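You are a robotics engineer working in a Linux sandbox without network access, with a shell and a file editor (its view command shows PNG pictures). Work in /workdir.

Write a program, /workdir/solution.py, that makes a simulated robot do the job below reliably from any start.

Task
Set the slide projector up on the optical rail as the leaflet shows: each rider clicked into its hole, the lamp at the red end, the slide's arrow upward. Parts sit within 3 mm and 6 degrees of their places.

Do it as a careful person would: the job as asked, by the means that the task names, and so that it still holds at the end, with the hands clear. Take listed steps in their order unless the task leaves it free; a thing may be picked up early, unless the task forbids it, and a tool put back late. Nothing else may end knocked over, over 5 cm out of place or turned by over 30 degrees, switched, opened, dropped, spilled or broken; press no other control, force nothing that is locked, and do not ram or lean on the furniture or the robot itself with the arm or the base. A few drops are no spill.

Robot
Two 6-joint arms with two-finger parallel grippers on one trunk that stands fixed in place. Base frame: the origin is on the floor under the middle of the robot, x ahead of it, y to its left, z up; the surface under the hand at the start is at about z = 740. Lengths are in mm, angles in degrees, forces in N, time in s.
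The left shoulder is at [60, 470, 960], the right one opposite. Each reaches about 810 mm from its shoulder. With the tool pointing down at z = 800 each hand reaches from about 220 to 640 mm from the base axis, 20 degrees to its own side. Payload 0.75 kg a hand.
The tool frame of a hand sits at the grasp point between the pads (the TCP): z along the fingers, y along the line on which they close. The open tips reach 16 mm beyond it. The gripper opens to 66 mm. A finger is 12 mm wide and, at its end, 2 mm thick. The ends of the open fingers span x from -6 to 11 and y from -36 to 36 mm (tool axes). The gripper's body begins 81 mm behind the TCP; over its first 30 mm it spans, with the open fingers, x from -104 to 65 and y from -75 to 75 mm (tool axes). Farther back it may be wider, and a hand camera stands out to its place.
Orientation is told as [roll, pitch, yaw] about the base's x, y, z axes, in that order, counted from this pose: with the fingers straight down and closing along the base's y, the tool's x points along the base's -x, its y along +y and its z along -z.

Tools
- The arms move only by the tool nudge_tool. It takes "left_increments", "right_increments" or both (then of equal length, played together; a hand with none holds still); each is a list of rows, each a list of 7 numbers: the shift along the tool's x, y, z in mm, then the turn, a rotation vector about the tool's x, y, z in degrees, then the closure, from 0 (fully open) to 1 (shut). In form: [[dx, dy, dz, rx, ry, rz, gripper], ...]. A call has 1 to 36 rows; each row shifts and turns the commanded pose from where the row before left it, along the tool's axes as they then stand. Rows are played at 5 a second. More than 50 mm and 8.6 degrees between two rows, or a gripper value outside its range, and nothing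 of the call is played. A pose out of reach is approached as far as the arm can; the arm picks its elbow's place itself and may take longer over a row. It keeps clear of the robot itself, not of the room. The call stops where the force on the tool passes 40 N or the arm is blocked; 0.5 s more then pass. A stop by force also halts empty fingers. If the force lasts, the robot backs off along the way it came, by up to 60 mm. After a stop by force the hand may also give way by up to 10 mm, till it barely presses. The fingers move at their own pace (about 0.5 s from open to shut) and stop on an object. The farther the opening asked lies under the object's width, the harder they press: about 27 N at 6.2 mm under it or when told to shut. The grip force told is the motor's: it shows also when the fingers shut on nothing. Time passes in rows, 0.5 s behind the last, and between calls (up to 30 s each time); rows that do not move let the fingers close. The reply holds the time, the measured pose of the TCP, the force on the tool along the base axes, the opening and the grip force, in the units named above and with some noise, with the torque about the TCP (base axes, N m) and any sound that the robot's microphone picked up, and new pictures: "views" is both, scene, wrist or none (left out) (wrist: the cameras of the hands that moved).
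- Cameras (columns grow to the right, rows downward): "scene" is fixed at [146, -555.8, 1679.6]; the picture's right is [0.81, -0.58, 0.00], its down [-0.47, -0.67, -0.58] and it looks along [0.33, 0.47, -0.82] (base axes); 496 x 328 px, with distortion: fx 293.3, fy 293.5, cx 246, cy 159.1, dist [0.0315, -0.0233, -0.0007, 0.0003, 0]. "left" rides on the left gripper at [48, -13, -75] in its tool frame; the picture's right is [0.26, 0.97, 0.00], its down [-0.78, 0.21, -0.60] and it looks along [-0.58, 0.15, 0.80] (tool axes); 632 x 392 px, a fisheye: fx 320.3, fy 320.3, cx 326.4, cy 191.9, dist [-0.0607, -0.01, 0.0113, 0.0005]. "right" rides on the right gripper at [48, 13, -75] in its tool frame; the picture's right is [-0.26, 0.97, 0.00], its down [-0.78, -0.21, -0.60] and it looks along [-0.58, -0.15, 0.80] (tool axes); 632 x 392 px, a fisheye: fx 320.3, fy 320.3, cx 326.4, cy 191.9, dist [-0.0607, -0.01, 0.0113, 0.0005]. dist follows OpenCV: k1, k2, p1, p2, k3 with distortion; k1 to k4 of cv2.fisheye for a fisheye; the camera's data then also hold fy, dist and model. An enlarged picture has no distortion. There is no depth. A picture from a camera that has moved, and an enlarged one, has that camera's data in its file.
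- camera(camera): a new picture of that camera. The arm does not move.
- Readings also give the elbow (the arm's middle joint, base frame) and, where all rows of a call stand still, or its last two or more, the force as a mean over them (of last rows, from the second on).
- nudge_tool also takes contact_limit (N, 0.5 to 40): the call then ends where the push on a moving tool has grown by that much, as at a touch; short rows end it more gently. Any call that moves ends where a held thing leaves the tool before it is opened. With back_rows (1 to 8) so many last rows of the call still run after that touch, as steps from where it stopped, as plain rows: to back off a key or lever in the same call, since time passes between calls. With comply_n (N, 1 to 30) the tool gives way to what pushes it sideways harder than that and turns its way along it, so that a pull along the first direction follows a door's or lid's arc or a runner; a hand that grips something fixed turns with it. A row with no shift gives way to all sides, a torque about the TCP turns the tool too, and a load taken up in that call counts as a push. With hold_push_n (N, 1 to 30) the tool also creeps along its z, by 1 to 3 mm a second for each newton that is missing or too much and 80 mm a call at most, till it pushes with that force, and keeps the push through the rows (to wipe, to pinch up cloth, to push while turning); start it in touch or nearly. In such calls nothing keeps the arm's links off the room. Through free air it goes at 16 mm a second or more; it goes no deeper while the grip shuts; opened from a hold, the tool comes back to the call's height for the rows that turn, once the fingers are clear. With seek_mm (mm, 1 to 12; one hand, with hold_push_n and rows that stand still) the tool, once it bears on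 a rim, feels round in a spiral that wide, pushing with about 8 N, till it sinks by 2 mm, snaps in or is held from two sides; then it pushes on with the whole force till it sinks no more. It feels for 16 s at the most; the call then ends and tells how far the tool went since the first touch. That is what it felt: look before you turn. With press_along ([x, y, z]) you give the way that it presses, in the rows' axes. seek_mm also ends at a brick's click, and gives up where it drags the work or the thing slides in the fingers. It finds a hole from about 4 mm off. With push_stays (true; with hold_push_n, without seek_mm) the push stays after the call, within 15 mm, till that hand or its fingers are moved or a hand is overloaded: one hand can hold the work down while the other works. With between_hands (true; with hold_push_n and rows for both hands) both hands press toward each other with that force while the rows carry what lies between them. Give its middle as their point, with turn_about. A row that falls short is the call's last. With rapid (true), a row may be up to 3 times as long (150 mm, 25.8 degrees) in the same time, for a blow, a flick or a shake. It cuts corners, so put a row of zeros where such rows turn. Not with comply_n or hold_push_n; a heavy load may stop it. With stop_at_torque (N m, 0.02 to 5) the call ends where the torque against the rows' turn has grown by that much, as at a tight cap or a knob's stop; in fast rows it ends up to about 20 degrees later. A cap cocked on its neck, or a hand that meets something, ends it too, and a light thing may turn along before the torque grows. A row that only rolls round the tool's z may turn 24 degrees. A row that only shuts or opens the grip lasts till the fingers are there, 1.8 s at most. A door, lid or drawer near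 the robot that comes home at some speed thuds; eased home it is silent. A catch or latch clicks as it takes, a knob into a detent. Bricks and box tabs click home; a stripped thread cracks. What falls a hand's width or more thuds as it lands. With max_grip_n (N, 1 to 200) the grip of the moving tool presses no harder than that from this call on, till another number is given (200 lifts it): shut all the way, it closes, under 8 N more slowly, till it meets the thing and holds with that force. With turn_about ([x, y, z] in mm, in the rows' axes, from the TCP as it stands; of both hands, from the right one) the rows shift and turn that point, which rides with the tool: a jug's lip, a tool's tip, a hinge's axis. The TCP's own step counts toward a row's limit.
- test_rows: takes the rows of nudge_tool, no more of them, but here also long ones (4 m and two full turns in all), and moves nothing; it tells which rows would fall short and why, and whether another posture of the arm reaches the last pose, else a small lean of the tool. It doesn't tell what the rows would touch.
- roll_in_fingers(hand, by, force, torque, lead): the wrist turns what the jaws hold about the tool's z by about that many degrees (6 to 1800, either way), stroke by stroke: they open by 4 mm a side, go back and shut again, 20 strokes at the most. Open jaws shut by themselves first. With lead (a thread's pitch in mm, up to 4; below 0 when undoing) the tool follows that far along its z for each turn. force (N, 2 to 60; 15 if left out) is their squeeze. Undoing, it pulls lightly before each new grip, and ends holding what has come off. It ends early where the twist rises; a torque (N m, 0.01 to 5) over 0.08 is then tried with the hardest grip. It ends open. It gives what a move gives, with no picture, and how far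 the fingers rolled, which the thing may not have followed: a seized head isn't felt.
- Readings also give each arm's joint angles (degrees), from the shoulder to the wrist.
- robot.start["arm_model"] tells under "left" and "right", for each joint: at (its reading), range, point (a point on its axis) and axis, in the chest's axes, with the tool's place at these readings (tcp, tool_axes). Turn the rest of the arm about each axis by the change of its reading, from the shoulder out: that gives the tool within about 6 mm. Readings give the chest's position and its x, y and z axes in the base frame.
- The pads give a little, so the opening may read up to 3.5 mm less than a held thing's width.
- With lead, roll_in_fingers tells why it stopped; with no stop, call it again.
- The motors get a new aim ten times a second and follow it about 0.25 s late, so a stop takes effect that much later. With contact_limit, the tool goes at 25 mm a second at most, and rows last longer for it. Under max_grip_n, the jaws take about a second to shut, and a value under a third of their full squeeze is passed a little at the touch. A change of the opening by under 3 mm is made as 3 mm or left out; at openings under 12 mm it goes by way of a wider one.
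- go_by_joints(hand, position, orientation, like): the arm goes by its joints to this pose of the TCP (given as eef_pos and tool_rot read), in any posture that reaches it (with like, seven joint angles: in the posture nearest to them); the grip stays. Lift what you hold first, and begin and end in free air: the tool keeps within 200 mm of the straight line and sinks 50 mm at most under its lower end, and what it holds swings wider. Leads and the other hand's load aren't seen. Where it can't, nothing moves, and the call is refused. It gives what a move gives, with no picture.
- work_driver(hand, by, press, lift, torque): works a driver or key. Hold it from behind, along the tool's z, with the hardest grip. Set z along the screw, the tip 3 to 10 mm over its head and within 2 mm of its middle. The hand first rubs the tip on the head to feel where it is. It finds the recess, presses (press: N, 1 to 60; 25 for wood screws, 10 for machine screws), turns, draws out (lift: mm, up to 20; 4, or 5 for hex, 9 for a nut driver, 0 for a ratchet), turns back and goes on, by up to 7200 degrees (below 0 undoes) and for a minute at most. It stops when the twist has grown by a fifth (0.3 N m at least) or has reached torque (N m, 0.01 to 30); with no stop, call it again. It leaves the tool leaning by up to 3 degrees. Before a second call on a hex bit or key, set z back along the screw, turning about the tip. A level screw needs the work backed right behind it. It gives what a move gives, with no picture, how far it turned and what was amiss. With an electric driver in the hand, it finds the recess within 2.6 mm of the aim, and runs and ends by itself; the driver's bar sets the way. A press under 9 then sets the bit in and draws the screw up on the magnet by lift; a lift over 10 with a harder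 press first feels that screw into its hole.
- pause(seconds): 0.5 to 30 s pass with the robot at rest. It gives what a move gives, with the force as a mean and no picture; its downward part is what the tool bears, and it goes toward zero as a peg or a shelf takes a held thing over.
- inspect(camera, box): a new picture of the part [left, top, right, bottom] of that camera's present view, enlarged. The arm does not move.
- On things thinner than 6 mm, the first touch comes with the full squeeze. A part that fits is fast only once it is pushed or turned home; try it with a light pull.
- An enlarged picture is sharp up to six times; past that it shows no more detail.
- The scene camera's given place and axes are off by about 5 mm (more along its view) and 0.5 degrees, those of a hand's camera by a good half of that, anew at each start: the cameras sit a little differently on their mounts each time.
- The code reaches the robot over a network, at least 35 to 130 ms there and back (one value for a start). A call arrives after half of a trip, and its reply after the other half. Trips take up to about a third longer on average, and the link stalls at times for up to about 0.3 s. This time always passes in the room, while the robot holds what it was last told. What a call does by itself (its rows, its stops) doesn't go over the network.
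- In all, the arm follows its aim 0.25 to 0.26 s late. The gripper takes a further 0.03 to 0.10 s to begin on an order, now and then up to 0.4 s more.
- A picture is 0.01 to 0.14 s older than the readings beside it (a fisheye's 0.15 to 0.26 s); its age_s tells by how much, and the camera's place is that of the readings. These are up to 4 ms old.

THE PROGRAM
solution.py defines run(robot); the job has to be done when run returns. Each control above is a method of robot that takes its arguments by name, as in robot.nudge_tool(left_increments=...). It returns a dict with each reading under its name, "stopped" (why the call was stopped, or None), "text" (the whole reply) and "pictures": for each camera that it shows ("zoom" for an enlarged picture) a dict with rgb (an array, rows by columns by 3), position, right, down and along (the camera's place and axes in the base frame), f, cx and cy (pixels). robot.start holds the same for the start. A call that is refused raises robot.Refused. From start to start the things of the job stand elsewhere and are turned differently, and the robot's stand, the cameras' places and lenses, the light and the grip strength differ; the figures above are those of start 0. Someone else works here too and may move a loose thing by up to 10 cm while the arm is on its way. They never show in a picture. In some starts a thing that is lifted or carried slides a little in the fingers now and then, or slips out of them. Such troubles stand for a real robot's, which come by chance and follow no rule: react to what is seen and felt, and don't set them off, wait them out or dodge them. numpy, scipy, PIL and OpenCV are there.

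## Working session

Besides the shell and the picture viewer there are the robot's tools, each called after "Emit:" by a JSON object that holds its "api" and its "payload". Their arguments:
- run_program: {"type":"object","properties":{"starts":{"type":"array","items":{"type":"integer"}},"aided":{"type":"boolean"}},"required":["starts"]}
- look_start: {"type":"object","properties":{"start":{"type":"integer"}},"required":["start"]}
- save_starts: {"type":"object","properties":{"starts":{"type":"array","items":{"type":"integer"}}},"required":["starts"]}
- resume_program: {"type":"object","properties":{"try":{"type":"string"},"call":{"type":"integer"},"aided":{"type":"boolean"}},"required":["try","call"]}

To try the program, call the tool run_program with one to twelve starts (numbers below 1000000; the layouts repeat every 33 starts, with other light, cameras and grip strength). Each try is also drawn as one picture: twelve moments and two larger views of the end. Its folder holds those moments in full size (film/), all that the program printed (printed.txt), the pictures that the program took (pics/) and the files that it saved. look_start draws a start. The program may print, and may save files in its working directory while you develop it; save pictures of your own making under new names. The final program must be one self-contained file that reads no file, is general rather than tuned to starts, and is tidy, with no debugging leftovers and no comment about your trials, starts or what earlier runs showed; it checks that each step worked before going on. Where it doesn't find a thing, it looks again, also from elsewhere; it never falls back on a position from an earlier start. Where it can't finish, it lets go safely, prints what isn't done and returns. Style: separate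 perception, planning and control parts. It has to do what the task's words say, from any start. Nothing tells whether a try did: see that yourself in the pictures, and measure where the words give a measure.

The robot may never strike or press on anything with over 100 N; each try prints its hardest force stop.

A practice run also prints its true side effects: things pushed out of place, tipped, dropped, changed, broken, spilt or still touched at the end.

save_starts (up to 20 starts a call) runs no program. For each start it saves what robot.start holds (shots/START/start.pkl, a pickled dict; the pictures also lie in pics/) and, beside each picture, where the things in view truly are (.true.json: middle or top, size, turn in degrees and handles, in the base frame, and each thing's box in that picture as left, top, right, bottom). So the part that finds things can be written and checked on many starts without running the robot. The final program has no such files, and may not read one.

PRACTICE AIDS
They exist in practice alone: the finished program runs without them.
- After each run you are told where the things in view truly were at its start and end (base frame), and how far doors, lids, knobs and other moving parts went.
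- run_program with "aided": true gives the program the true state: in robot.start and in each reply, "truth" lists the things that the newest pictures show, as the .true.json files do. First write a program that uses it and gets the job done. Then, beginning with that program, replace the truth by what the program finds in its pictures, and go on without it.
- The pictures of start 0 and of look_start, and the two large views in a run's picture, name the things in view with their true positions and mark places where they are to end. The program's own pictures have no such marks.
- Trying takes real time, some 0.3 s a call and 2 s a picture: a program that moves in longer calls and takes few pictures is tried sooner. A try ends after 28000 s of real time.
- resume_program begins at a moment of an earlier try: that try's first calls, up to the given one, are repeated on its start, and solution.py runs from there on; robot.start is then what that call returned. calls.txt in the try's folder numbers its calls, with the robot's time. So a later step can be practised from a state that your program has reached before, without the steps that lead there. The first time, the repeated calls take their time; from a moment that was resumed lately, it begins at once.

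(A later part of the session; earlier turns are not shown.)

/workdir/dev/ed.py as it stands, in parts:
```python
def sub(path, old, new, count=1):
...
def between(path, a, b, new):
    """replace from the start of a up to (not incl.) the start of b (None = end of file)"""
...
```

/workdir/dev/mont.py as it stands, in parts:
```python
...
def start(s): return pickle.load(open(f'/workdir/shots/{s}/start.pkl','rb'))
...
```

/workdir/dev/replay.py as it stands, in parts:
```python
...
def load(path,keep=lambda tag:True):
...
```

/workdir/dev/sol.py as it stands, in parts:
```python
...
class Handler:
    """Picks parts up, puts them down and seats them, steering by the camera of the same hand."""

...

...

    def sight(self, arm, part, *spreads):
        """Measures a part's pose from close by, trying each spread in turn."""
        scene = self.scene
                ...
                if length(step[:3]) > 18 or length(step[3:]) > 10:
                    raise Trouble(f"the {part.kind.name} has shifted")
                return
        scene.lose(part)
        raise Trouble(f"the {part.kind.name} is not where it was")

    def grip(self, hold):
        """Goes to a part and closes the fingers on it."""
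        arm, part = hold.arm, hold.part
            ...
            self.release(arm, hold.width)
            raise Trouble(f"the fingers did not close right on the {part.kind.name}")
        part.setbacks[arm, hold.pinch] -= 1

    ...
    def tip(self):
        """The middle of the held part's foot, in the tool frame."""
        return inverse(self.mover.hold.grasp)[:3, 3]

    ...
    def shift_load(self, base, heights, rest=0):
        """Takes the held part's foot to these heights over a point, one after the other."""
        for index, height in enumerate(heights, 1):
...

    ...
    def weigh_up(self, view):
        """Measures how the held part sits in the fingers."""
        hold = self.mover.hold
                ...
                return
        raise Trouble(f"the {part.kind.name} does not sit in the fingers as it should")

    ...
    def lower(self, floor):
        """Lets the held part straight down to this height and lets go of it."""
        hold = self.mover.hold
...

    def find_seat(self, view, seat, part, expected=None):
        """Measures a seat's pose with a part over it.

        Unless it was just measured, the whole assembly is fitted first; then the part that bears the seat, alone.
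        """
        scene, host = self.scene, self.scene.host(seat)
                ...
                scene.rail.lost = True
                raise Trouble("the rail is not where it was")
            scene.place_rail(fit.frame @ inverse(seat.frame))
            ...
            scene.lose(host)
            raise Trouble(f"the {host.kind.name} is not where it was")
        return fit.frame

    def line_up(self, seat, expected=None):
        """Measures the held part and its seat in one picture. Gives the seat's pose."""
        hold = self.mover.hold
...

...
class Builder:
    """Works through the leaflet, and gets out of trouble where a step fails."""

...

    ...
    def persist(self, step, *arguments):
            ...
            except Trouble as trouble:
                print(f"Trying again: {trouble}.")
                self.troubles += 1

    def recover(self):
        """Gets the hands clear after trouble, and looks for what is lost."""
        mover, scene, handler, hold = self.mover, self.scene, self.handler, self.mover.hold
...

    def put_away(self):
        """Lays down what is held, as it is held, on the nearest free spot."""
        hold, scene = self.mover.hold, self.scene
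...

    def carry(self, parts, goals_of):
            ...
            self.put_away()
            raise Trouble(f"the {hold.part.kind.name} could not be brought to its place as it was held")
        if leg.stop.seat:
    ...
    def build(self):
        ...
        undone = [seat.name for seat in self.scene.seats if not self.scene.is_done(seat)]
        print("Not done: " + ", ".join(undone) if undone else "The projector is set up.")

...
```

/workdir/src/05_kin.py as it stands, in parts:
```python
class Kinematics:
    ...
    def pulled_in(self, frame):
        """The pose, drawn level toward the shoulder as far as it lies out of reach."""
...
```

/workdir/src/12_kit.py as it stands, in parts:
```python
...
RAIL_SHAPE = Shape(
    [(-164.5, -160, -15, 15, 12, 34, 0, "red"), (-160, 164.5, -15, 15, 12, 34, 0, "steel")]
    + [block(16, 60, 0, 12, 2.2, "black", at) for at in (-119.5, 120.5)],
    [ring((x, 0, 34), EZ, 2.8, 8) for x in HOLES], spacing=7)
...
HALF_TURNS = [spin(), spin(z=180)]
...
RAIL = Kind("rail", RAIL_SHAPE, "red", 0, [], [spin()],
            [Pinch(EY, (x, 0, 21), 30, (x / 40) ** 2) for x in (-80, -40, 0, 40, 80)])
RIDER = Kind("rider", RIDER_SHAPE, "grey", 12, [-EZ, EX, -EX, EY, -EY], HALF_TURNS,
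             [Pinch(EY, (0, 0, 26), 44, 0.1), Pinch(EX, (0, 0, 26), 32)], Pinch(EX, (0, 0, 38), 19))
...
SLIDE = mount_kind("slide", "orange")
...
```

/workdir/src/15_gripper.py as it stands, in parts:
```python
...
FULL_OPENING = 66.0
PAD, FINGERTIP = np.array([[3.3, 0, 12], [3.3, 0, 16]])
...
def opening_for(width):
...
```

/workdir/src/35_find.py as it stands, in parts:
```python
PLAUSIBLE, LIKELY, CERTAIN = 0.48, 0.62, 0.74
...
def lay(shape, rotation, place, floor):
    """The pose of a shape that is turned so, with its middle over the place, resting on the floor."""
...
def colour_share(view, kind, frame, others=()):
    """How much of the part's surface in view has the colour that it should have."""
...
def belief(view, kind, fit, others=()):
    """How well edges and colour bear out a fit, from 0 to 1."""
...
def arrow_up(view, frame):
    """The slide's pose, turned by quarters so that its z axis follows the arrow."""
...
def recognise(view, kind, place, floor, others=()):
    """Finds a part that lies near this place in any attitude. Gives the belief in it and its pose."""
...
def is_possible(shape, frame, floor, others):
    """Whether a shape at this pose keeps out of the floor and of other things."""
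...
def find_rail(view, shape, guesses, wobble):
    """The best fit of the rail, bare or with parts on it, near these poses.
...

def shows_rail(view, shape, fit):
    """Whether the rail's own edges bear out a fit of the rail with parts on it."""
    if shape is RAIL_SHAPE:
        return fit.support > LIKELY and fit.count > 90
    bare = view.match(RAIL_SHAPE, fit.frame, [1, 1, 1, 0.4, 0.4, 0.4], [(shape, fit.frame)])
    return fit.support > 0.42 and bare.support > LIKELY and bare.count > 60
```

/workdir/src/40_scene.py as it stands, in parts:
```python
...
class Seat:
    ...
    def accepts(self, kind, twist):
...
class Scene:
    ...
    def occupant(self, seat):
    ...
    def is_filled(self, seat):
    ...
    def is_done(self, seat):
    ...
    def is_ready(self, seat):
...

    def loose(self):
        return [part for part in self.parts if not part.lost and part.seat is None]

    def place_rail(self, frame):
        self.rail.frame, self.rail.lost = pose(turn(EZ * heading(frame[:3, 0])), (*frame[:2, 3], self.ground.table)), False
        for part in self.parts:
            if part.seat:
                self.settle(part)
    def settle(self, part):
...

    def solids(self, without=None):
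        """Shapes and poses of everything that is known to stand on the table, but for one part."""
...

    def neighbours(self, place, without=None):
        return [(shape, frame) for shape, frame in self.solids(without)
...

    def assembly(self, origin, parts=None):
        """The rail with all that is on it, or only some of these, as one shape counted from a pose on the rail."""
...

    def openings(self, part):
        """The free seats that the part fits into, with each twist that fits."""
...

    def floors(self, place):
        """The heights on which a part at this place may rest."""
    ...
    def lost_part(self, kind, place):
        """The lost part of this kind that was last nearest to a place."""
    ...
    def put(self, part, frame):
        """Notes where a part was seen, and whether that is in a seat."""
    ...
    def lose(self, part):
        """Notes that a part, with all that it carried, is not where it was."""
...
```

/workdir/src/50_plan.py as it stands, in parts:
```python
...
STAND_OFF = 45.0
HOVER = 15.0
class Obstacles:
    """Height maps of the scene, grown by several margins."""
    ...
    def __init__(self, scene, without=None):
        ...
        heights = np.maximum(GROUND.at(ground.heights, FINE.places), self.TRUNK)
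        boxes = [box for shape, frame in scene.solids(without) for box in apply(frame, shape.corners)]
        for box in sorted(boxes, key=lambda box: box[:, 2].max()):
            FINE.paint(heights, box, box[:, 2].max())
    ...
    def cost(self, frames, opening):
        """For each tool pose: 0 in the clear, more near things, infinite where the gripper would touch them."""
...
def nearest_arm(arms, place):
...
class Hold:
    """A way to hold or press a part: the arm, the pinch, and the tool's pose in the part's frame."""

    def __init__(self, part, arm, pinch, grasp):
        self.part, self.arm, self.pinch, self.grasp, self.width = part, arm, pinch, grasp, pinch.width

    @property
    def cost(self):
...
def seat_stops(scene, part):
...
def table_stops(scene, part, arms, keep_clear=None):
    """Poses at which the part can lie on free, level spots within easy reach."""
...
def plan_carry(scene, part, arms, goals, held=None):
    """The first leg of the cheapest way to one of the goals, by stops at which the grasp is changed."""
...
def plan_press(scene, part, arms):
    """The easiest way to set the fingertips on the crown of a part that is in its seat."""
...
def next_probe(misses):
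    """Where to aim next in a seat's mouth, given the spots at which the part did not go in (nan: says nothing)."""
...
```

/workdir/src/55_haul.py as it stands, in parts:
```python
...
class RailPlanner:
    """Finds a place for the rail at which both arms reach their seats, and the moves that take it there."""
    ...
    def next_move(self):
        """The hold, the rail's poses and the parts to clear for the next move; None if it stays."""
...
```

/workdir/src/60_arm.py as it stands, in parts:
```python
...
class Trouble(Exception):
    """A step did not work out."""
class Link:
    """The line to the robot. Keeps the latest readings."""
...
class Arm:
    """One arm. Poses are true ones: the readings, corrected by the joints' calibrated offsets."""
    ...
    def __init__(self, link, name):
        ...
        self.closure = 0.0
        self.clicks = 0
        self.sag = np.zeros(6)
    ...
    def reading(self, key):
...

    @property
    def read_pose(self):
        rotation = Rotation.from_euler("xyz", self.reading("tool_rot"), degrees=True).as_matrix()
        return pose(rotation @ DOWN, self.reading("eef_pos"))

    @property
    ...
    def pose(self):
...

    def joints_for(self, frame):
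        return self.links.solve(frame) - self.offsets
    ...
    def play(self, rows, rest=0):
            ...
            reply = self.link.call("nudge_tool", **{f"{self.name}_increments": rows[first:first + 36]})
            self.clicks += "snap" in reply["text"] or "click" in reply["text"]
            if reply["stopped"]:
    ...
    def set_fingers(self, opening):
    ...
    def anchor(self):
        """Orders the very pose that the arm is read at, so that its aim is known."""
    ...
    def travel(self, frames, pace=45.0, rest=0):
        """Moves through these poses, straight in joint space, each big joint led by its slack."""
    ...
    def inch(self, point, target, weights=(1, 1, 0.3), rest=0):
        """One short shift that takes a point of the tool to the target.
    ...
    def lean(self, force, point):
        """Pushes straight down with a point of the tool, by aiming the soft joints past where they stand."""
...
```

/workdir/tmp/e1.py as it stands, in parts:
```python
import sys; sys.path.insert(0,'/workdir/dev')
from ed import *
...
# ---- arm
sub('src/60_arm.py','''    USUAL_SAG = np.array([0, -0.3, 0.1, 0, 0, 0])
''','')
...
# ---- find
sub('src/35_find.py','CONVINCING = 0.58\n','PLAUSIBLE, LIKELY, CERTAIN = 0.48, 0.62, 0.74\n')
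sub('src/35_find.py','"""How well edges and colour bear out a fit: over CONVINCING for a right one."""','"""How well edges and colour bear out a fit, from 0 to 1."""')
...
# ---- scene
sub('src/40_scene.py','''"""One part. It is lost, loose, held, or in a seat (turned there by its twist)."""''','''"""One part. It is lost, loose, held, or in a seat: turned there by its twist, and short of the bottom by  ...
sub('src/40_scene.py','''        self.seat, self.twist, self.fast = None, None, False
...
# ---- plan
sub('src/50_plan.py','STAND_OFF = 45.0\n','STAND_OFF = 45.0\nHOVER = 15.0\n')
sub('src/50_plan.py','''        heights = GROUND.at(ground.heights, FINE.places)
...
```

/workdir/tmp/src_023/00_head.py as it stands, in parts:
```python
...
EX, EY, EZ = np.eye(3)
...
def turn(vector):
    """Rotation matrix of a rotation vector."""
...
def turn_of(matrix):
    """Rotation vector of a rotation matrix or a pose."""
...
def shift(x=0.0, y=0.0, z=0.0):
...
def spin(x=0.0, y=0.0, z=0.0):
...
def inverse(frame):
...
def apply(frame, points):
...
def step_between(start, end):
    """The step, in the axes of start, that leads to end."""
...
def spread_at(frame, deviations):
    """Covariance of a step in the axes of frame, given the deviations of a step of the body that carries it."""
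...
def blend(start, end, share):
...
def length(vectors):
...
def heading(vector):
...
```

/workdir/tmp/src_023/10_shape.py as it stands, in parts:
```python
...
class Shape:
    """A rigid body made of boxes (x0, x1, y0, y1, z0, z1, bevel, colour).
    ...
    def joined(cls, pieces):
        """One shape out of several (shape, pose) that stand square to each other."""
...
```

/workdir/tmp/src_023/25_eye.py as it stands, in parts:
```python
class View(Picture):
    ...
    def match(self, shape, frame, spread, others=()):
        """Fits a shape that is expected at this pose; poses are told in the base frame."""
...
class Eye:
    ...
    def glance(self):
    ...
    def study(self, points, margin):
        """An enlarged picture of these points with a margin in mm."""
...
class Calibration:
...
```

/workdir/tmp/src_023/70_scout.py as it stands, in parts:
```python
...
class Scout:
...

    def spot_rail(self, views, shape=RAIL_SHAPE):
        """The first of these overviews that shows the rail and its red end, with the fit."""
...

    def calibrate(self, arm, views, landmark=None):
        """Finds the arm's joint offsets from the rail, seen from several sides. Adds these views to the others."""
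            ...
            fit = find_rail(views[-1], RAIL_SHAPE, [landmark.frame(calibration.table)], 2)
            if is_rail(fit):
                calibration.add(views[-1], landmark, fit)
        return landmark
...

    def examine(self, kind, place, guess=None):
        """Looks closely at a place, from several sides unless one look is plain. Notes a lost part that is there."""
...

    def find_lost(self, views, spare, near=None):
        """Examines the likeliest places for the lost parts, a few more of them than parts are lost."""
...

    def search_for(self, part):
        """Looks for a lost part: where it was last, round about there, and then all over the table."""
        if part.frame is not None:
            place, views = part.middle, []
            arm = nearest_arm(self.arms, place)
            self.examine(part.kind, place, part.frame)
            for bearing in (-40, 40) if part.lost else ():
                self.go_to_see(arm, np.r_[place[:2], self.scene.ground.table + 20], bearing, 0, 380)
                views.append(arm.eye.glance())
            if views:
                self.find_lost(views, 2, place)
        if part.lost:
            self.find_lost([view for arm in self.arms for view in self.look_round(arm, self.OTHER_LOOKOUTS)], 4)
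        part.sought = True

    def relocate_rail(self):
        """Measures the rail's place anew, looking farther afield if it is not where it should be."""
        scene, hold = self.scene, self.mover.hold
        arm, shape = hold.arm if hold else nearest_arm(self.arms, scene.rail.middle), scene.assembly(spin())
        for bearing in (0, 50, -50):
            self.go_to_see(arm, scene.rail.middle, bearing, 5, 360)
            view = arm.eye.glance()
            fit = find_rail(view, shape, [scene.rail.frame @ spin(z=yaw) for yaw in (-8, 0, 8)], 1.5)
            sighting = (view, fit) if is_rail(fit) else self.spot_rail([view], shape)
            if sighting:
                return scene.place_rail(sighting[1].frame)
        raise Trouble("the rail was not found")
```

```bash
cd /workdir; cat dev/ed.py; cat dev/rp.py; cat dev/ov.py; cat dev/t26.py; python3 - <<'P'
import json,glob
for s in range(33):
    fs=sorted(glob.glob(f'shots/{s}/pics/*scene.true.json') or glob.glob(f'shots/{s}/**/*scene*.true.json',recursive=True))
    d=json.load(open(fs[0]))
    if s==0: print(str(d)[:1500])
P
```

```text
def sub(path, old, new, count=1):
    path='/workdir/'+path; s=open(path).read(); assert s.count(old)>=1,(path,old); open(path,'w').write(s.replace(old,new,count))
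def between(path, a, b, new):
    """replace from the start of a up to (not incl.) the start of b (None = end of file)"""
    path='/workdir/'+path; s=open(path).read(); i=s.index(a); j=len(s) if b is None else s.index(b,i+1); open(path,'w').write(s[:i]+new+s[j:])
"""replay of hook logs"""
from replay import *
class Run:
    def __init__(s,pat):
        s.d=glob.glob(f'/workdir/runs/{pat}*')[0]; s.start,s.log=pickle.load(open(s.d+'/log.pkl','rb'))
        s.link=Link(Fake(s.start)); s.arms={h:Arm(s.link,h) for h in('left','right')}
        s.views={e[1]:e for e in s.log if e[0]=='view'}
        pics=[f for f in sorted(glob.glob(s.d+'/pics/*.png'),key=lambda f:int(f.split('/')[-1].split('_')[0])) if not f.split('/')[-1].startswith('000')]
        s.pics=dict(zip(s.views,pics))
    def view(s,n):
        _,_,h,r,d,o,g=s.views[n]; a=s.arms[h]; s.link.readings=r; a.offsets=o; a.eye.grey=g
        return View(dict(d,rgb=cv2.imread(s.pics[n])[...,::-1]),a.eye)
    def matches(s,n):
        R=[]
        for e in s.log:
            if e[0]=='match' and e[1]==n:
                if isinstance(e[2],str): sh=next(k.shape for k in KINDS.values() if k.name==e[2])
                else: sh=Shape([]); sh.low,sh.high,sh.edges=e[2][0],e[2][1],e[2][2].astype(float)
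                O=[]
                for l,h,g in e[5]: o=Shape([]); o.low,o.high=l,h; O.append((o,g))
                R.append(types.SimpleNamespace(shape=sh,frame=e[3],spread=e[4],others=O,fit=e[6],support=e[7],name=e[2] if isinstance(e[2],str) else 'assembly'))
        return R
def overlay(v,items,k=1,box=None,gain=1):
    im=np.clip(v.rgb[...,::-1]*float(gain),0,255).astype(np.uint8); o=np.zeros(2)
    if box: im=im[box[1]:box[3],box[0]:box[2]]; o=np.array(box[:2])
    im=cv2.resize(im,None,fx=k,fy=k,interpolation=cv2.INTER_CUBIC); B=inverse(v.camera)
    for j,(sh,F,O) in enumerate(items):
        _,px,n,sp=visible_edges(v,sh,B@F,[(a,B@b) for a,b in O]); c=[(0,255,0),(0,0,255),(255,0,255),(0,255,255)][j%4]
        for p,t in zip(px-o,n[:,::-1]*[-1,1]*np.maximum(sp[:,None]*.15,.5)):
            a,b=((p-t+.5)*k-.5)*16,((p+t+.5)*k-.5)*16; cv2.line(im,tuple(map(int,a)),tuple(map(int,b)),c,1,cv2.LINE_AA,4)
    return im
np.set_printoptions(precision=2,suppress=True,linewidth=200)
"""ov.py RUN[_startS] n1,n2,.. scale cols : overlay of the fits on the program's pictures -> tmp/a.png"""
import sys,glob; from mont import *
d=glob.glob(f'/workdir/runs/{sys.argv[1]}*')[0]; ns=[int(n) for n in sys.argv[2].split(',')]
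sc=float(sys.argv[3]) if len(sys.argv)>3 else .8; cols=int(sys.argv[4]) if len(sys.argv)>4 else 3
log=pickle.load(open(d+'/log.pkl','rb'))[1]
views=[e[1] for e in log if e[0]=='view']
pics=[f for f in sorted(glob.glob(d+'/pics/*.png'),key=lambda f:int(f.split('/')[-1].split('_')[0])) if not f.split('/')[-1].startswith('000')]
assert len(views)==len(pics),(len(views),len(pics))
ims=[]
for n in ns:
    raw=n<0; n=abs(n)
    im=cv2.imread(pics[views.index(n)]); k=640/im.shape[1]
    im=cv2.resize(im,None,fx=k,fy=k,interpolation=cv2.INTER_CUBIC if k>1 else cv2.INTER_AREA)
    for j,e in enumerate([e for e in log if e[0]=='draw' and e[1]==n and not raw]):
        c=[(0,255,0),(0,0,255),(255,0,255),(0,255,255),(255,255,0)][j%5]
        for p,t in zip(e[2],e[3]):
            a,b=((p-t+.5)*k-.5)*16,((p+t+.5)*k-.5)*16
            cv2.line(im,tuple(map(int,a)),tuple(map(int,b)),c,1,cv2.LINE_AA,4)
    cv2.putText(im,str(n),(5,22),0,.7,(0,255,255),2); ims.append(im)
cv2.imwrite('/workdir/tmp/a.png',mont(ims,min(cols,len(ims)),sc))
from rp import *
for s in (99,100,103,108,112):
    R=Run(f'023_start{s}')
    for h in('left','right'):
        T=[e for e in R.log if e[0]=='travel' and e[2]==h and e[7]<.99 and (s!=112 or e[1]<385)]
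        aim,q,tg,pv=(np.array([e[i] for e in T]) for i in(3,4,5,6))
        a=R.arms[h]; L=a.links; R.link.readings=R.start; P0=a.read_pose; C=shift(*P0[:3,3])
        reach=length(L.wrist(L.forward(q))[:,:2])/500-.9; w=np.sign(tg-pv); ok=abs(tg-pv)>1; ok[:,[0,3,4,5]]=True; FA=L.forward(aim)
        def res(p,sel=slice(None)):
            r=L.solve(C@step_pose(p[:6])@inverse(C)@FA)-q
            r[:,:3]-=w[:,:3]*p[6:9]; r[:,1]-=p[9]+p[10]*reach+p[12]*w[:,1]*reach; r[:,2]-=p[11]
            return (r*ok/[.1,.15,.2,.3,.3,.3])[sel].ravel()
        p=least_squares(res,np.zeros(13),loss='soft_l1').x
        print(s,h[0],'E',p[:6],'rot0',R.start[h+'_tool_rot'],'slack',p[6:9],'sag2',p[9:11],'sag3',p[11:],'sd',res(p).reshape(-1,6).std(0)*[.1,.15,.2,.3,.3,.3])
        n=len(T)
        for sel in(slice(0,n//3),slice(2*n//3,n)): print('      ',least_squares(lambda e:res(np.r_[e,p[6:]],sel),p[:6],loss='soft_l1').x,end='')
        print()
{'time_s': 0.0, 'things': [{'name': 'optical rail', 'centre': [425.0, -17.0, 757.0], 'size': [329.0, 120.0, 34.0], 'yaw': -151.0, 'tilt': 0, 'foot_top_z': [740.0, 774.0], 'box': [194, 134, 255, 206]}, {'name': 'green lamp house', 'centre': [451.0, 409.0, 776.0], 'size': [54.0, 60.0, 92.0], 'yaw': 137.0, 'tilt': 90, 'foot_top_z': [749.0, 803.0], 'box': [176, 88, 190, 106]}, {'name': 'black mount holder', 'centre': [584.0, 272.0, 787.0], 'size': [14.0, 60.0, 76.0], 'yaw': -85.0, 'tilt': 0, 'foot_top_z': [749.0, 825.0], 'box': [213, 91, 227, 106]}, {'name': 'black mount holder', 'centre': [578.0, 347.0, 787.0], 'size': [14.0, 60.0, 76.0], 'yaw': -85.0, 'tilt': 0, 'foot_top_z': [749.0, 825.0], 'box': [212, 82, 217, 92]}, {'name': 'black mount holder', 'centre': [572.0, -329.0, 787.0], 'size': [14.0, 60.0, 76.0], 'yaw': -92.0, 'tilt': 0, 'foot_top_z': [749.0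, 825.0], 'box': [305, 196, 323, 213]}, {'name': 'white screen', 'centre': [552.0, -484.0, 805.0], 'size': [12.0, 90.0, 112.0], 'yaw': -92.0, 'tilt': 0, 'foot_top_z': [749.0, 861.0], 'box': [331, 231, 361, 257]}, {'name': 'yellow filter', 'centre': [571.0, 426.0, 774.0], 'size': [6.0, 50.0, 50.0], 'yaw': -85.0, 'tilt': 0, 'foot_top_z': [749.0, 799.0], 'box': [195, 78, 205, 83]}, {'name': 'blue condenser lens', 'centre': [377.0, -477.0, 774.0], 'size': [6.0, 50.0, 50.0], 'yaw': -92.0, 'tilt': 0, 'foot_top_z': [749.0, 799.0], 'box': [288, 275, 305, 289]}, {'name': 'orange arrow slide', 'centre': [380.0, -397.0, 774.0], 'size': [6
```

```bash
cd /workdir; python3 - <<'P'
import json,glob
for s in range(33):
    out=[]
    for f in sorted(glob.glob(f'shots/{s}/**/*.true.json',recursive=True)):
        for t in json.load(open(f))['things']:
            if 'slide' in t['name'] or 'lens' in t['name'] or 'filter' in t['name']: out.append((t['name'][:6],t['tilt']))
    print(s,sorted(set(out)))
P
```

```text
0 [('blue c', 0), ('orange', 0), ('red pr', 0), ('yellow', 0)]
1 [('blue c', 0), ('orange', 0), ('yellow', 0)]
2 [('blue c', 0), ('orange', 0), ('yellow', 0)]
3 [('blue c', 0), ('orange', 0), ('red pr', 0), ('yellow', 0)]
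4 [('blue c', 0), ('orange', 0), ('red pr', 0), ('yellow', 0)]
5 [('blue c', 0), ('orange', 0), ('red pr', 0), ('yellow', 0)]
6 [('blue c', 0), ('orange', 0), ('red pr', 0), ('yellow', 0)]
7 [('blue c', 0), ('orange', 0), ('red pr', 0), ('yellow', 0)]
8 [('blue c', 0), ('orange', 0), ('red pr', 0), ('yellow', 0)]
9 [('blue c', 0), ('orange', 0), ('red pr', 0), ('yellow', 0)]
10 [('blue c', 0), ('orange', 0), ('red pr', 0), ('yellow', 0)]
11 [('blue c', 0), ('orange', 0), ('red pr', 0), ('yellow', 0)]
12 [('blue c', 0), ('orange', 0), ('red pr', 0), ('yellow', 0)]
13 [('blue c', 0), ('orange', 0), ('red pr', 0), ('yellow', 0)]
14 [('blue c', 0), ('orange', 0), ('red pr', 0), ('yellow', 0)]
15 [('blue c', 0), ('orange', 0), ('red pr', 0), ('yellow', 0)]
16 [('blue c', 0), ('orange', 0), ('red pr', 0), ('yellow', 0)]
17 [('blue c', 0), ('orange', 0), ('red pr', 0), ('yellow', 0)]
18 [('blue c', 0), ('orange', 0), ('red pr', 0), ('yellow', 0)]
19 [('blue c', 0), ('orange', 0), ('red pr', 0), ('yellow', 0)]
20 [('blue c', 0), ('orange', 0), ('red pr', 0), ('yellow', 0)]
21 [('blue c', 0), ('orange', 0), ('red pr', 0), ('yellow', 0)]
22 [('blue c', 0), ('orange', 0), ('red pr', 0), ('yellow', 0)]
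23 [('blue c', 0), ('orange', 0), ('red pr', 0), ('yellow', 0)]
24 [('blue c', 0), ('orange', 0), ('red pr', 0), ('yellow', 0)]
25 [('blue c', 0), ('orange', 0), ('red pr', 0), ('yellow', 0)]
26 [('blue c', 0), ('orange', 0), ('red pr', 0), ('yellow', 0)]
27 [('blue c', 0), ('orange', 0), ('red pr', 0), ('yellow', 0)]
28 [('blue c', 0), ('orange', 0), ('red pr', 0), ('yellow', 0)]
29 [('blue c', 0), ('orange', 0), ('red pr', 0), ('yellow', 0)]
30 [('blue c', 0), ('orange', 0), ('red pr', 0), ('yellow', 0)]
31 [('blue c', 0), ('orange', 0), ('red pr', 0), ('yellow', 0)]
32 [('blue c', 0), ('orange', 0), ('red pr', 0), ('yellow', 0)]
```

```bash
cd /workdir
cat > tmp/e2.py <<'P'
import sys; sys.path.insert(0,'/workdir/dev')
from ed import *
# scene
between('src/40_scene.py','    def loose(self):','    def place_rail','''    def loose(self):
        return [part for part in self.parts if not part.lost and part.seat is None]

    def mounted(self, without=None):
        return [self.rail, *(part for part in self.parts if part.seat and part is not without)]

''')
between('src/40_scene.py','    def solids(self','    def neighbours','''    def solids(self, without=None, with_lost=False):
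        """Shapes and poses of everything that is known to stand on the table, but for one part."""
        parts = [part for part in [self.rail, *self.parts]
                 if part is not without and part.frame is not None and (with_lost or not part.lost)]
        return [solid for part in parts for solid in [(part.kind.shape, part.frame), *part.stands]] + self.empty_stands

''')
between('src/40_scene.py','    def assembly(self','    def openings','''    def assembly(self, origin, parts):
        """These mounted parts as one shape, counted from a pose on the rail."""
        return Shape.joined([(part.kind.shape, inverse(self.rail.frame @ origin) @ part.frame) for part in parts])

''')
sub('src/40_scene.py','''    def floors(self''','''    def seats_near(self, part, frame):
        """The poses in free seats into which a part at this pose may have fallen."""
        homes = [self.rail.frame @ seat.frame @ twist for seat, twist in self.openings(part)]
        return [home for home in homes if length(turn_of(inverse(home) @ frame)) < 30
                and length((apply(home, part.kind.shape.middle) - apply(frame, part.kind.shape.middle))[:2]) < 25]

    def floors(self''')
sub('src/50_plan.py','scene.solids(without) for box in apply(frame, shape.corners)]\n        for box','scene.solids(without, with_lost=True) for box in apply(frame, shape.corners)]\n        for box')
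# arm
sub('src/60_arm.py','self.clicks = 0','self.heard_click = False')
sub('src/60_arm.py','self.clicks += "snap"','self.heard_click |= "snap"')
sub('src/60_arm.py','''    def joints_for(''','''    @property
    def push(self):
        return self.reading("ft_force")[2]

    def joints_for(''')
# find
between('src/35_find.py','def shows_rail',None,'''def shows_rail(view, shape, fit):
    """Whether the rail's own edges bear out a fit of the rail, bare or with parts on it."""
    if shape is RAIL_SHAPE:
        return fit.support > LIKELY and fit.count > 90
    bare = view.match(RAIL_SHAPE, fit.frame, [1, 1, 1, 0.4, 0.4, 0.4], [(shape, fit.frame)])
    return fit.support > 0.42 and bare.support > LIKELY and bare.count > 60
''')
# scout
between('src/70_scout.py','    def spot_rail(','    def calibrate','''    def spot_rail(self, views):
        """The first of these overviews that shows the bare rail and its red end, with the fit."""
        for view in views:
            for guess in guess_rail(view, self.calibration.table):
                fit = find_rail(view, RAIL_SHAPE, [guess @ half for half in HALF_TURNS], 2.5)
                if shows_rail(view, RAIL_SHAPE, fit) and colour_share(view, RAIL, fit.frame) > 0.08:
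                    return view, fit
        return None

''')
sub('src/70_scout.py','if is_rail(fit):\n                calibration.add','if shows_rail(views[-1], RAIL_SHAPE, fit):\n                calibration.add')
between('src/70_scout.py','    def examine(','    def find_lost','''    def examine(self, kind, place, guesses=()):
        """Looks closely at a place, from several sides unless one look is plain. Notes a lost part that is there."""
        arm, scene = nearest_arm(self.arms, place), self.scene
        proof = 0
        for bearing, tilt in self.SIDES:
            self.go_to_see(arm, place, bearing, tilt, 270)
            view, others = arm.eye.study(place, kind.shape.radius + 35), scene.neighbours(place)
            found = [recognise(view, kind, place, floor, others) for floor in scene.floors(place)]
            for guess in guesses:
                fit = view.match(kind.shape, guess, [6, 6, 6, 6, 6, 6], others)
                found.append((belief(view, kind, fit, others) + proof, fit.frame))
            score, frame = max(((score * is_possible(kind.shape, frame, scene.ground.table, others), frame)
                                for score, frame in found), key=lambda entry: entry[0])
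            place, guesses = apply(frame, kind.shape.middle), [frame]
            if score < 0.45 or any(length(part.middle - place) < 15 for part in scene.parts if not part.lost):
                return
            if score > CERTAIN:
                scene.put(scene.lost_part(kind, place), arrow_up(view, frame) if kind is SLIDE else frame)
                return
            proof = (CERTAIN - LIKELY) * (score > LIKELY)

''')
between('src/70_scout.py','    def search_for(',None,'''    def search_for(self, part):
        """Looks for a lost part: in the seat and on the table where it was last, round about, and then all over."""
        scene = self.scene
        if part.frame is not None:
            shape, views = part.kind.shape, []
            fallen = lay(shape, part.frame[:3, :3], part.middle, scene.floors(part.middle)[0])
            for guess in [*scene.seats_near(part, part.frame), fallen]:
                if part.lost:
                    self.examine(part.kind, apply(guess, shape.middle), [guess])
            place = apply(fallen, shape.middle)
            for bearing in (-40, 40) if part.lost else ():
                arm = nearest_arm(self.arms, place)
                self.go_to_see(arm, place, bearing, 0, 380)
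                views.append(arm.eye.glance())
            if views:
                self.find_lost(views, 2, place)
        if part.lost:
            self.find_lost([view for arm in self.arms for view in self.look_round(arm, self.OTHER_LOOKOUTS)], 4)
        part.sought = True

    def measure_rail(self, view):
        """Notes the rail's place if this overview shows it, also if it has been moved a long way."""
        scene, last = self.scene, self.scene.rail.frame
        shape = scene.assembly(spin(), scene.mounted())
        nearby = [last @ spin(z=yaw) for yaw in (-8, 0, 8)]
        farther = ([max((guess @ half for half in HALF_TURNS), key=lambda frame: frame[:3, 0] @ last[:3, 0])]
                   for guess in guess_rail(view, scene.ground.table))
        for guesses in (nearby, *farther):
            fit = find_rail(view, shape, guesses, 1.5)
            if shows_rail(view, shape, fit):
                scene.place_rail(fit.frame)
                return

    def is_in_seat(self, arm, part):
        view, others = arm.eye.study(part.corners, 15), self.scene.neighbours(part.middle, part)
        fit = view.match(part.kind.shape, part.frame, spread_at(part.twist, [2.5, 2.5, 3, 2, 2, 2]), others)
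        return belief(view, part.kind, fit, others) > PLAUSIBLE and length(step_between(part.frame, fit.frame)) < 9

    def audit(self):
        """Measures the rail's place anew with a free hand, and checks that all that was put on it is still there."""
        scene, hold = self.scene, self.mover.hold
        doubted = [part for part in scene.parts if part.seat and not part.clicked]
        arms = sorted((arm for arm in self.arms if not (hold and hold.arm is arm)),
                      key=lambda arm: length(scene.rail.middle - arm.links.shoulder))
        scene.rail.lost = True
        for arm, bearing in itertools.product(arms, (40, -40, 0)):
            self.go_to_see(arm, scene.rail.middle, bearing, 10, 360)
            self.measure_rail(arm.eye.glance())
            if not scene.rail.lost:
                doubted = [part for part in doubted if not self.is_in_seat(arm, part)]
                if not doubted:
                    return
        if scene.rail.lost:
            raise Trouble("the rail was not found")
        for part in doubted:
            scene.lose(part)
''')
P
python3 tmp/e2.py
cat > src/80_hand.py <<'P'
class Handler:
    """Picks parts up, puts them down and seats them, steering by the camera of the same hand."""

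    def __init__(self, mover):
        self.mover, self.scene = mover, mover.scene

    def sight(self, arm, part, *spreads):
        """Measures a part's pose from close by, trying each spread in turn."""
        scene = self.scene
        view = arm.eye.glance() if part is scene.rail else arm.eye.study(part.corners, 15)
        others = scene.neighbours(part.middle, part) + part.stands
        for deviations in spreads:
            fit = view.match(part.kind.shape, part.frame, deviations, others)
            if fit.support > LIKELY if part is scene.rail else belief(view, part.kind, fit, others) > PLAUSIBLE:
                step, part.frame = step_between(part.frame, fit.frame), fit.frame
                if length(step[:3]) > 18 or length(step[3:]) > 10:
                    raise Trouble(f"the {part.kind.name} has shifted")
                return
        scene.lose(part)
        raise Trouble(f"the {part.kind.name} is not where it was")

    def grip(self, hold):
        """Goes to a part and closes the fingers on it."""
        arm, part = hold.arm, hold.part
        part.setbacks[arm, hold.pinch] += 1
        self.mover.move(arm, part.frame @ hold.grasp @ shift(z=-STAND_OFF - 10), opening_for(hold.width))
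        self.sight(arm, part, [6, 6, 6, 2, 2, 2.5], [14, 14, 14, 8, 8, 8])
        arm.travel([part.frame @ hold.grasp @ shift(z=-STAND_OFF + 5)], 12, rest=1)
        tight = opening_for(hold.width) - hold.width < 12
        if tight:
            self.sight(arm, part, [1.5, 1.5, 1.5, 1, 1, 1])
        for back in (30, 22, 14, 7, 0) if tight else (27, 14, 5, 0):
            arm.inch(PAD, apply(part.frame @ hold.grasp, PAD - back * EZ), (1, 1, 0.7))
        hold.grasp = inverse(part.frame) @ arm.pose
        arm.set_fingers(0)
        if not -4 < arm.opening - hold.width < 2.5 or arm.opening < 1.2:
            self.release(arm, hold.width)
            raise Trouble(f"the fingers did not close right on the {part.kind.name}")
        part.setbacks[arm, hold.pinch] -= 1

    def pick(self, hold):
        arm, part = hold.arm, hold.part
        self.grip(hold)
        self.scene.empty_stands += part.stands
        rise = part.kind.entry + 8 if part.seat else 26
        self.mover.hold, part.seat = hold, None
        self.shift_load(apply(arm.pose, self.tip), np.linspace(0, rise, 4)[1:], rest=1)
        self.weigh_up(arm.eye.study(self.load_corners(), 8))

    @property
    def tip(self):
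        """The middle of the held part's foot, in the tool frame."""
        hold = self.mover.hold
        return (inverse(hold.grasp) @ hold.foot)[:3, 3]

    def height_over(self, point):
        return apply(self.mover.hold.arm.pose, self.tip)[2] - point[2]

    def load_corners(self):
        hold = self.mover.hold
        hold.part.frame = hold.arm.pose @ inverse(hold.grasp)
        return hold.part.corners

    def shift_load(self, base, heights, rest=0):
        """Takes the held part's foot to these heights over a point, one after the other."""
        for index, height in enumerate(heights, 1):
            self.mover.hold.arm.inch(self.tip, base + height * EZ, rest=rest * (index == len(heights)))

    def has_load(self):
        hold = self.mover.hold
        return hold is not None and hold.arm.opening > max(hold.width - 5, 1.2)

    def weigh_up(self, view):
        """Measures how the held part sits in the fingers."""
        hold = self.mover.hold
        arm, part = hold.arm, hold.part
        for deviations in ([2, 1.5, 2, 2, 3, 2], [6, 2, 6, 4, 14, 4]) if self.has_load() else ():
            fit = view.match(part.kind.shape, arm.pose @ inverse(hold.grasp),
                             spread_at(shift(*-PAD) @ inverse(hold.grasp), deviations))
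            if belief(view, part.kind, fit) > PLAUSIBLE:
                part.frame, hold.grasp = fit.frame, inverse(fit.frame) @ arm.pose
                return
        raise Trouble(f"the {part.kind.name} does not sit in the fingers as it should")

    def release(self, arm, width):
        self.mover.hold = None
        arm.set_fingers(opening_for(width))
        self.back_off(arm)

    @staticmethod
    def back_off(arm):
        arm.travel([arm.links.pulled_in(arm.pose @ shift(z=-back)) for back in (15, 30, STAND_OFF + 10)], 16, rest=1)

    def set_down(self, frame):
        hold = self.mover.hold
        self.mover.move(hold.arm, shift(z=30) @ frame @ hold.grasp)
        self.weigh_up(hold.arm.eye.study(self.load_corners(), 8))
        hold.arm.travel([shift(z=18) @ frame @ hold.grasp], 12)
        self.lower(apply(frame, hold.part.kind.shape.corners)[..., 2].min())

    def lower(self, floor):
        """Lets the held part straight down to this height and lets go of it."""
        hold = self.mover.hold
        drop = self.load_corners()[:, 2].min() - floor
        self.shift_load(apply(hold.arm.pose, self.tip) - drop * EZ, (min(drop, 10), 3, -2))
        self.load_corners()
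        self.release(hold.arm, hold.width)

    def haul(self, hold, frames):
        """Carries the rail along these poses, just clear of the table."""
        arm, rail = hold.arm, hold.part
        planned = rail.frame
        self.grip(hold)
        grasps = [blend(inverse(planned) @ arm.pose, hold.grasp, share) for share in np.linspace(0, 1, len(frames))]
        try:
            arm.travel([shift(z=15) @ frame @ grasp for frame, grasp in zip(frames, grasps)], 14)
            for height in (6, -1):
                arm.inch(PAD, apply(frames[-1] @ hold.grasp, PAD) + height * EZ)
            arm.lean(0, PAD)
        finally:
            self.scene.place_rail(arm.pose @ inverse(hold.grasp))
            self.scene.lose(rail)
            self.release(arm, hold.width)


class Fitter(Handler):
    """Seats parts on the rail."""

    PROBES = 6

    def find_seat(self, view, seat, part, expected=None):
        """Measures a seat's pose with a part over it.

        Unless it was just measured, the whole assembly is fitted first; then the part that bears the seat, alone.
        """
        scene, host = self.scene, self.scene.host(seat)
        deviations = [0.7, 0.7, 0.7, 0.4, 0.4, 0.5]
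        if expected is None:
            fit = view.match(scene.assembly(seat.frame, scene.mounted(part)), scene.rail.frame @ seat.frame,
                             [5, 5, 1.5, 0.4, 0.4, 1.5], [(part.kind.shape, part.frame)])
            if fit.count < 25:
                raise Trouble(f"the place of the {seat.name} is hidden")
            if fit.support < 0.45:
                scene.lose(scene.rail)
                raise Trouble("the rail is not where it was")
            scene.place_rail(fit.frame @ inverse(seat.frame))
            wobble = 0.4 if host.kind in (RAIL, RIDER) else 1.0
            expected, deviations = fit.frame, [1.5, 1.5, 1.5, wobble, wobble, 0.8]
        fit = view.match(scene.assembly(seat.frame, [host]), expected, deviations, scene.neighbours(expected[:3, 3], host))
        if fit.support < 0.35 and fit.count > 25:
            scene.lose(scene.rail)
            raise Trouble(f"the {host.kind.name} is not where it was")
        return fit.frame

    def line_up(self, seat, expected=None):
        """Measures the held part and its seat in one picture. Gives the seat's pose."""
        hold = self.mover.hold
        corners, eye = self.load_corners(), hold.arm.eye
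        view = eye.glance() if expected is None else eye.study([*corners, expected[:3, 3] - 20 * EZ], 20)
        self.weigh_up(view)
        return self.find_seat(view, seat, hold.part, expected)

    def offer(self, goal, entry):
        """Lowers the held part, steering all the way, till it is in the seat's mouth or bears on the rim.

        Gives the spot at which its foot came down.
        """
        arm, gap, drag = self.mover.hold.arm, self.height_over(goal) - entry, 1.5
        for _ in range(8):
            gap = 2.5 + 0.55 * (gap - 2.5)
            self.shift_load(goal, [entry + gap])
            spot = apply(arm.pose, self.tip)
            gap, drag = min(gap, spot[2] - goal[2] - entry), np.clip(arm.push, drag, 4)
            if gap < 1 or (gap < 5 and length((spot - goal)[:2]) < 0.7):
                break
        for _ in range(4):
            self.shift_load(goal, [max(self.height_over(goal) - 4.5, entry - 5.5)])
            if spot[2] - goal[2] > entry + 0.5:
                spot = apply(arm.pose, self.tip)
            if self.height_over(goal) < entry - 4 or arm.push > drag + 4:
                break
        for force in (9, 12):
            if entry - 4.5 < self.height_over(goal) < entry - 0.7:
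                arm.lean(force, self.tip)
        return spot

    @staticmethod
    def bear_down(arm, point, most):
        """Pushes down with up to this force, till something clicks or gives no more. Tells how far it gave."""
        heights, shortfall = [], 0
        for share in (0.45, 0.75, 1, 1, 1, 1):
            arm.lean(share * most + shortfall, point)
            heights.append(apply(arm.pose, point)[2])
            missing = share * most - arm.push
            if arm.heard_click or (len(heights) > 2 and missing < 3 and heights[-2] - heights[-1] < 0.3):
                break
            if len(heights) > 1 and heights[-2] - heights[-1] < 1:
                shortfall += np.clip(0.6 * missing, -4, 5)
        arm.lean(2, point)
        return heights[0] - apply(arm.pose, point)[2]

    def push_home(self, goal):
        """Slides the held part down its seat. Tells whether it is in so far that it must not be pulled out again."""
        arm, part = self.mover.hold.arm, self.mover.hold.part
        if part.kind is RIDER:
            give = 0 if arm.heard_click else self.bear_down(arm, self.tip, 29)
            return arm.heard_click or give > 1 or self.height_over(goal) < 6
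        for _ in range(7):
            self.shift_load(goal, [max(self.height_over(goal) - 7, -1)])
            if self.height_over(goal) < 1 or arm.push > 8:
                break
        for force in (8, 10, 12, 14):
            if force == 8 or self.height_over(goal) > 1.5:
                arm.lean(force, self.tip)
        arm.lean(2, self.tip)
        return self.height_over(goal) < part.kind.entry - 7

    def insert(self, stop):
        hold, seat, twist = self.mover.hold, stop.seat, stop.twist
        arm, part, entry = hold.arm, hold.part, hold.part.kind.entry
        hold.foot, misses = inverse(twist), []
        self.mover.move(arm, shift(z=entry + HOVER + 16) @ stop.frame @ hold.grasp)
        place = self.line_up(seat)
        for _ in range(self.PROBES):
            for extra in (3, 0):
                arm.travel([shift(z=entry + HOVER + extra) @ place @ twist @ hold.grasp], 10, rest=1)
                place = self.line_up(seat, place)
                if length(step_between(place @ twist, part.frame)[3:]) < 1.6:
                    break
            arm.heard_click = False
            goal = apply(place, (*next_probe(misses), 0))
            x, y, _ = apply(inverse(place), self.offer(goal, entry))
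            entered = self.height_over(goal) < entry - 2.5
            if entered and self.push_home(goal):
                break
            misses.append((x, y) if part.kind is not RIDER else (x, np.nan) if entered else (np.nan, y))
            self.shift_load(apply(arm.pose, self.tip), [12, HOVER + 14])
        else:
            raise Trouble(f"the {seat.name} did not go in")
        part.seat, part.twist, part.gap = seat, twist, self.height_over(goal)
        part.clicked, part.presses = part.kind is RIDER and arm.heard_click, 0
        self.scene.settle(part)
        self.release(arm, hold.width)
        self.confirm(arm, part)

    def press(self, hold):
        """Presses a part that is not yet home with the fingertips on its crown, harder each time."""
        arm, part = hold.arm, hold.part
        crown = apply(inverse(part.twist), hold.pinch.point)
        tip = apply(inverse(hold.grasp), crown)
        part.presses += 1
        self.mover.move(arm, shift(z=50) @ part.frame @ hold.grasp)
        self.sight(arm, part, spread_at(part.twist, [5, 5, 5, 2, 2, 2]))
        arm.set_fingers(hold.width)
        for gap in (32, 18, 8, 3, -1):
            arm.inch(tip, apply(part.frame, crown) + gap * EZ)
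        arm.heard_click = False
        self.bear_down(arm, tip, min(29 + 3 * part.presses if part.kind is RIDER else 6 + 8 * part.presses, 36))
        part.clicked = part.kind is RIDER and arm.heard_click
        self.back_off(arm)
        arm.set_fingers(FULL_OPENING)
        self.confirm(arm, part)

    def confirm(self, arm, part):
        """Checks in a picture that a part is in its seat, and how far down."""
        scene, seat, twist = self.scene, part.seat, part.twist
        part.gap = max(part.gap, 0) / 2
        scene.settle(part)
        view = arm.eye.study([*part.corners, apply(scene.rail.frame @ seat.frame, -20 * EZ)], 30)
        place = self.find_seat(view, seat, part)
        if part.clicked:
            return
        others = [(scene.assembly(seat.frame, scene.mounted(part)), place)]
        fit = view.match(part.kind.shape, shift(z=part.gap) @ place @ twist,
                         spread_at(twist, [1, 1, 3 + part.gap / 2, 2, 2, 2]), others)
        if belief(view, part.kind, fit, others) > PLAUSIBLE:
            seen = arrow_up(view, fit.frame) if part.kind is SLIDE else fit.frame
            scene.put(part, scene.rail.frame @ seat.frame @ inverse(place) @ seen)
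        else:
            scene.lose(part)
        if part.seat is not seat:
            raise Trouble(f"the {seat.name} is not in its seat")
P
cat > src/90_job.py <<'P'
# =============================================================================
# The job
# =============================================================================

class Builder:
    """Works through the leaflet, and gets out of trouble where a step fails."""

    TRIES, ROUNDS, PATIENCE = 9, 3, 45
    HARDEST = 45.0

    def __init__(self, robot):
        link = Link(robot)
        self.arms = [Arm(link, "left"), Arm(link, "right")]
        self.scene = Scene()
        self.mover = Mover(self.arms, self.scene)
        self.scout, self.fitter = Scout(self.mover), Fitter(self.mover)
        self.troubles, self.patience = 0, self.PATIENCE

    def persist(self, step, *arguments):
        """Repeats a step till it says that nothing is left to do, and tells whether it did."""
        for _ in range(min(self.TRIES, self.patience)):
            try:
                self.recover()
                finished = step(*arguments)
                self.troubles = 0
                if finished:
                    return True
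            except (Trouble, ValueError, cv2.error) as trouble:
                print(f"Trying again: {trouble}.")
                self.troubles += 1
                self.patience -= 1
        return False

    def recover(self):
        """Gets the hands clear after trouble, and looks for what is lost."""
        scene = self.scene
        if scene.ground is None:
            return
        if self.troubles:
            self.clear_hands(keep_load=self.troubles < 3)
        if scene.rail.lost:
            self.scout.audit()
        for part in scene.parts:
            if part.lost and not part.sought:
                self.put_away()
                self.scout.search_for(part)

    def clear_hands(self, keep_load):
        """Takes empty hands away from what they may touch, and notes a load that has fallen."""
        mover, fitter, hold = self.mover, self.fitter, self.mover.hold
        if hold:
            hold.arm.play([], rest=4)
            fitter.load_corners()
            if not fitter.has_load():
                mover.hold = None
                self.scene.lose(hold.part)
            elif not keep_load:
                hold.part.setbacks[hold.arm, hold.pinch] += 1
                self.put_away()
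        for arm in mover.away if mover.hold is None else ():
            if Obstacles(self.scene).cost(arm.pose[None], arm.opening)[0] > 0:
                fitter.release(arm, arm.opening - 8)

    def put_away(self):
        """Lays down what is held, as it is held, on the nearest free spot."""
        hold, scene = self.mover.hold, self.scene
        if hold is None:
            return
        self.fitter.load_corners()
        part, shape = hold.part, hold.part.kind.shape
        spot = min((apply(stop.frame, shape.middle) for stop in table_stops(scene, part, [hold.arm] * 2)),
                   key=lambda spot: length(spot - part.middle), default=part.middle)
        floor, shoulder = scene.floors(spot)[0], hold.arm.links.shoulder
        attitude = turn(EZ * (heading(spot - shoulder) - heading(part.middle - shoulder))) @ part.frame[:3, :3]
        self.mover.move(hold.arm, lay(shape, attitude, spot, floor + 30) @ hold.grasp)
        self.fitter.lower(floor)
        scene.lose(part)

    def carry(self, parts, goals_of):
        """Takes the handiest of these parts one leg toward its goals. Tells whether there was a way."""
        scene, fitter = self.scene, self.fitter
        if self.mover.hold and self.mover.hold.part not in parts:
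            self.put_away()
            return True
        if self.mover.hold is None:
            leg = min((plan_carry(scene, part, self.arms, goals_of(part)) for part in parts), key=lambda leg: leg.cost)
            if leg.cost > self.HARDEST:
                return False
            fitter.pick(leg.hold)
        hold = self.mover.hold
        leg = plan_carry(scene, hold.part, self.arms, goals_of(hold.part), hold)
        if leg.cost > self.HARDEST:
            hold.part.setbacks[hold.arm, hold.pinch] += 1
            self.put_away()
            raise Trouble(f"the {hold.part.kind.name} could not be brought to its place as it was held")
        if leg.stop.seat:
            fitter.insert(leg.stop)
        else:
            fitter.set_down(leg.stop.frame)
        return True

    def survey(self):
        for arm in self.arms:
            arm.anchor()
        self.scout.survey()
        return True

    def bring_rail(self):
        move = RailPlanner(self.scene, self.arms).next_move()
        if move is None:
            return True
        hold, frames, blockers = move
        if not blockers and self.mover.hold is None:
            self.fitter.haul(hold, frames)
            return False
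        swept = np.any([length(GROUND.places - frame[:2, 3]) < 170 for frame in frames], axis=0)
        return not self.carry(blockers, lambda part: [
            stop for stop in table_stops(self.scene, part, self.arms, swept) if stop.frame[2, :3] @ part.frame[2, :3] > 0.6])

    def fill(self, seat):
        scene = self.scene
        if scene.is_done(seat) or not scene.is_ready(seat):
            return True
        if scene.is_filled(seat):
            self.put_away()
            self.fitter.press(plan_press(scene, scene.occupant(seat), self.arms))
            return scene.occupant(seat).presses > 3

        def goals_of(part):
            return [stop for stop in seat_stops(scene, part) if stop.seat is seat and seat.accepts(part.kind, stop.twist)]

        parts = sorted((part for part in scene.parts if part.kind is seat.kind and not part.lost
                        and not (part.seat and scene.is_filled(part.seat))),
                       key=lambda part: part.middle @ scene.rail.frame[:3, 0])
        nearest = [part for part in parts if nearest_arm(self.arms, part.middle) is nearest_arm(self.arms, parts[0].middle)]
        return not parts or not (self.carry(parts if self.mover.hold else nearest, goals_of) or self.carry(parts, goals_of))

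    def check(self):
        self.put_away()
        self.scout.audit()
        for part in self.scene.parts:
            part.sought = False
        return True

    def withdraw(self):
        """Lays down what is held and parks both arms."""
        for _ in range(3):
            try:
                if self.scene.ground:
                    self.clear_hands(keep_load=False)
                for arm in self.mover.away:
                    self.mover.park(arm)
                return
            except Trouble as trouble:
                print(f"Trying again: {trouble}.")

    def undone(self):
        return [seat.name for seat in self.scene.seats if not self.scene.is_done(seat)]

    def build(self):
        """Tells whether a last look bore out what is known of the scene."""
        if not self.persist(self.survey):
            return False
        self.persist(self.bring_rail)
        for _ in range(self.ROUNDS):
            for seat in self.scene.seats:
                self.persist(self.fill, seat)
            if self.persist(self.check) and not self.undone():
                return True
        return False


def run(robot):
    builder, done = Builder(robot), False
    try:
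        done = builder.build()
    finally:
        builder.withdraw()
        print("The projector is set up." if done else "Not done: " + ", ".join(builder.undone() or ["the last check"]))
P
python3 - <<'P'
import sys; sys.path.insert(0,'/workdir/dev')
from ed import *
sub('src/50_plan.py','''        self.part, self.arm, self.pinch, self.grasp, self.width = part, arm, pinch, grasp, pinch.width
''','''        self.part, self.arm, self.pinch, self.grasp, self.width = part, arm, pinch, grasp, pinch.width
        self.foot = spin()
''')
sub('src/50_plan.py','''"""A way to hold or press a part: the arm, the pinch, and the tool's pose in the part's frame."""''','''"""A way to hold or press a part: the arm, the pinch, and the poses of the tool and the leading foot on the part."""''')
sub('src/80_hand.py','Picks parts up, puts them down and seats them, steering','Picks parts up and puts them down, steering')
P
grep -n "def arrow_up" -A10 src/35_find.py
```

```text
68:def arrow_up(view, frame):
69-    """The slide's pose, turned by quarters so that its z axis follows the arrow."""
70-    def brightness(turned):
71-        face = np.sign(apply(inverse(turned), view.camera[:3, 3])[0])
72-        marks = [(face, y, z) for y, z in ((-4.5, 29), (4.5, 29), (0, 33), (0, 19))]
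73-        return view.colours_at(apply(turned, marks))[0][:, 0].mean()
74-
75-    return min((frame @ quarter for quarter in QUARTERS), key=brightness)
76-
77-
78-def recognise(view, kind, place, floor, others=()):
```

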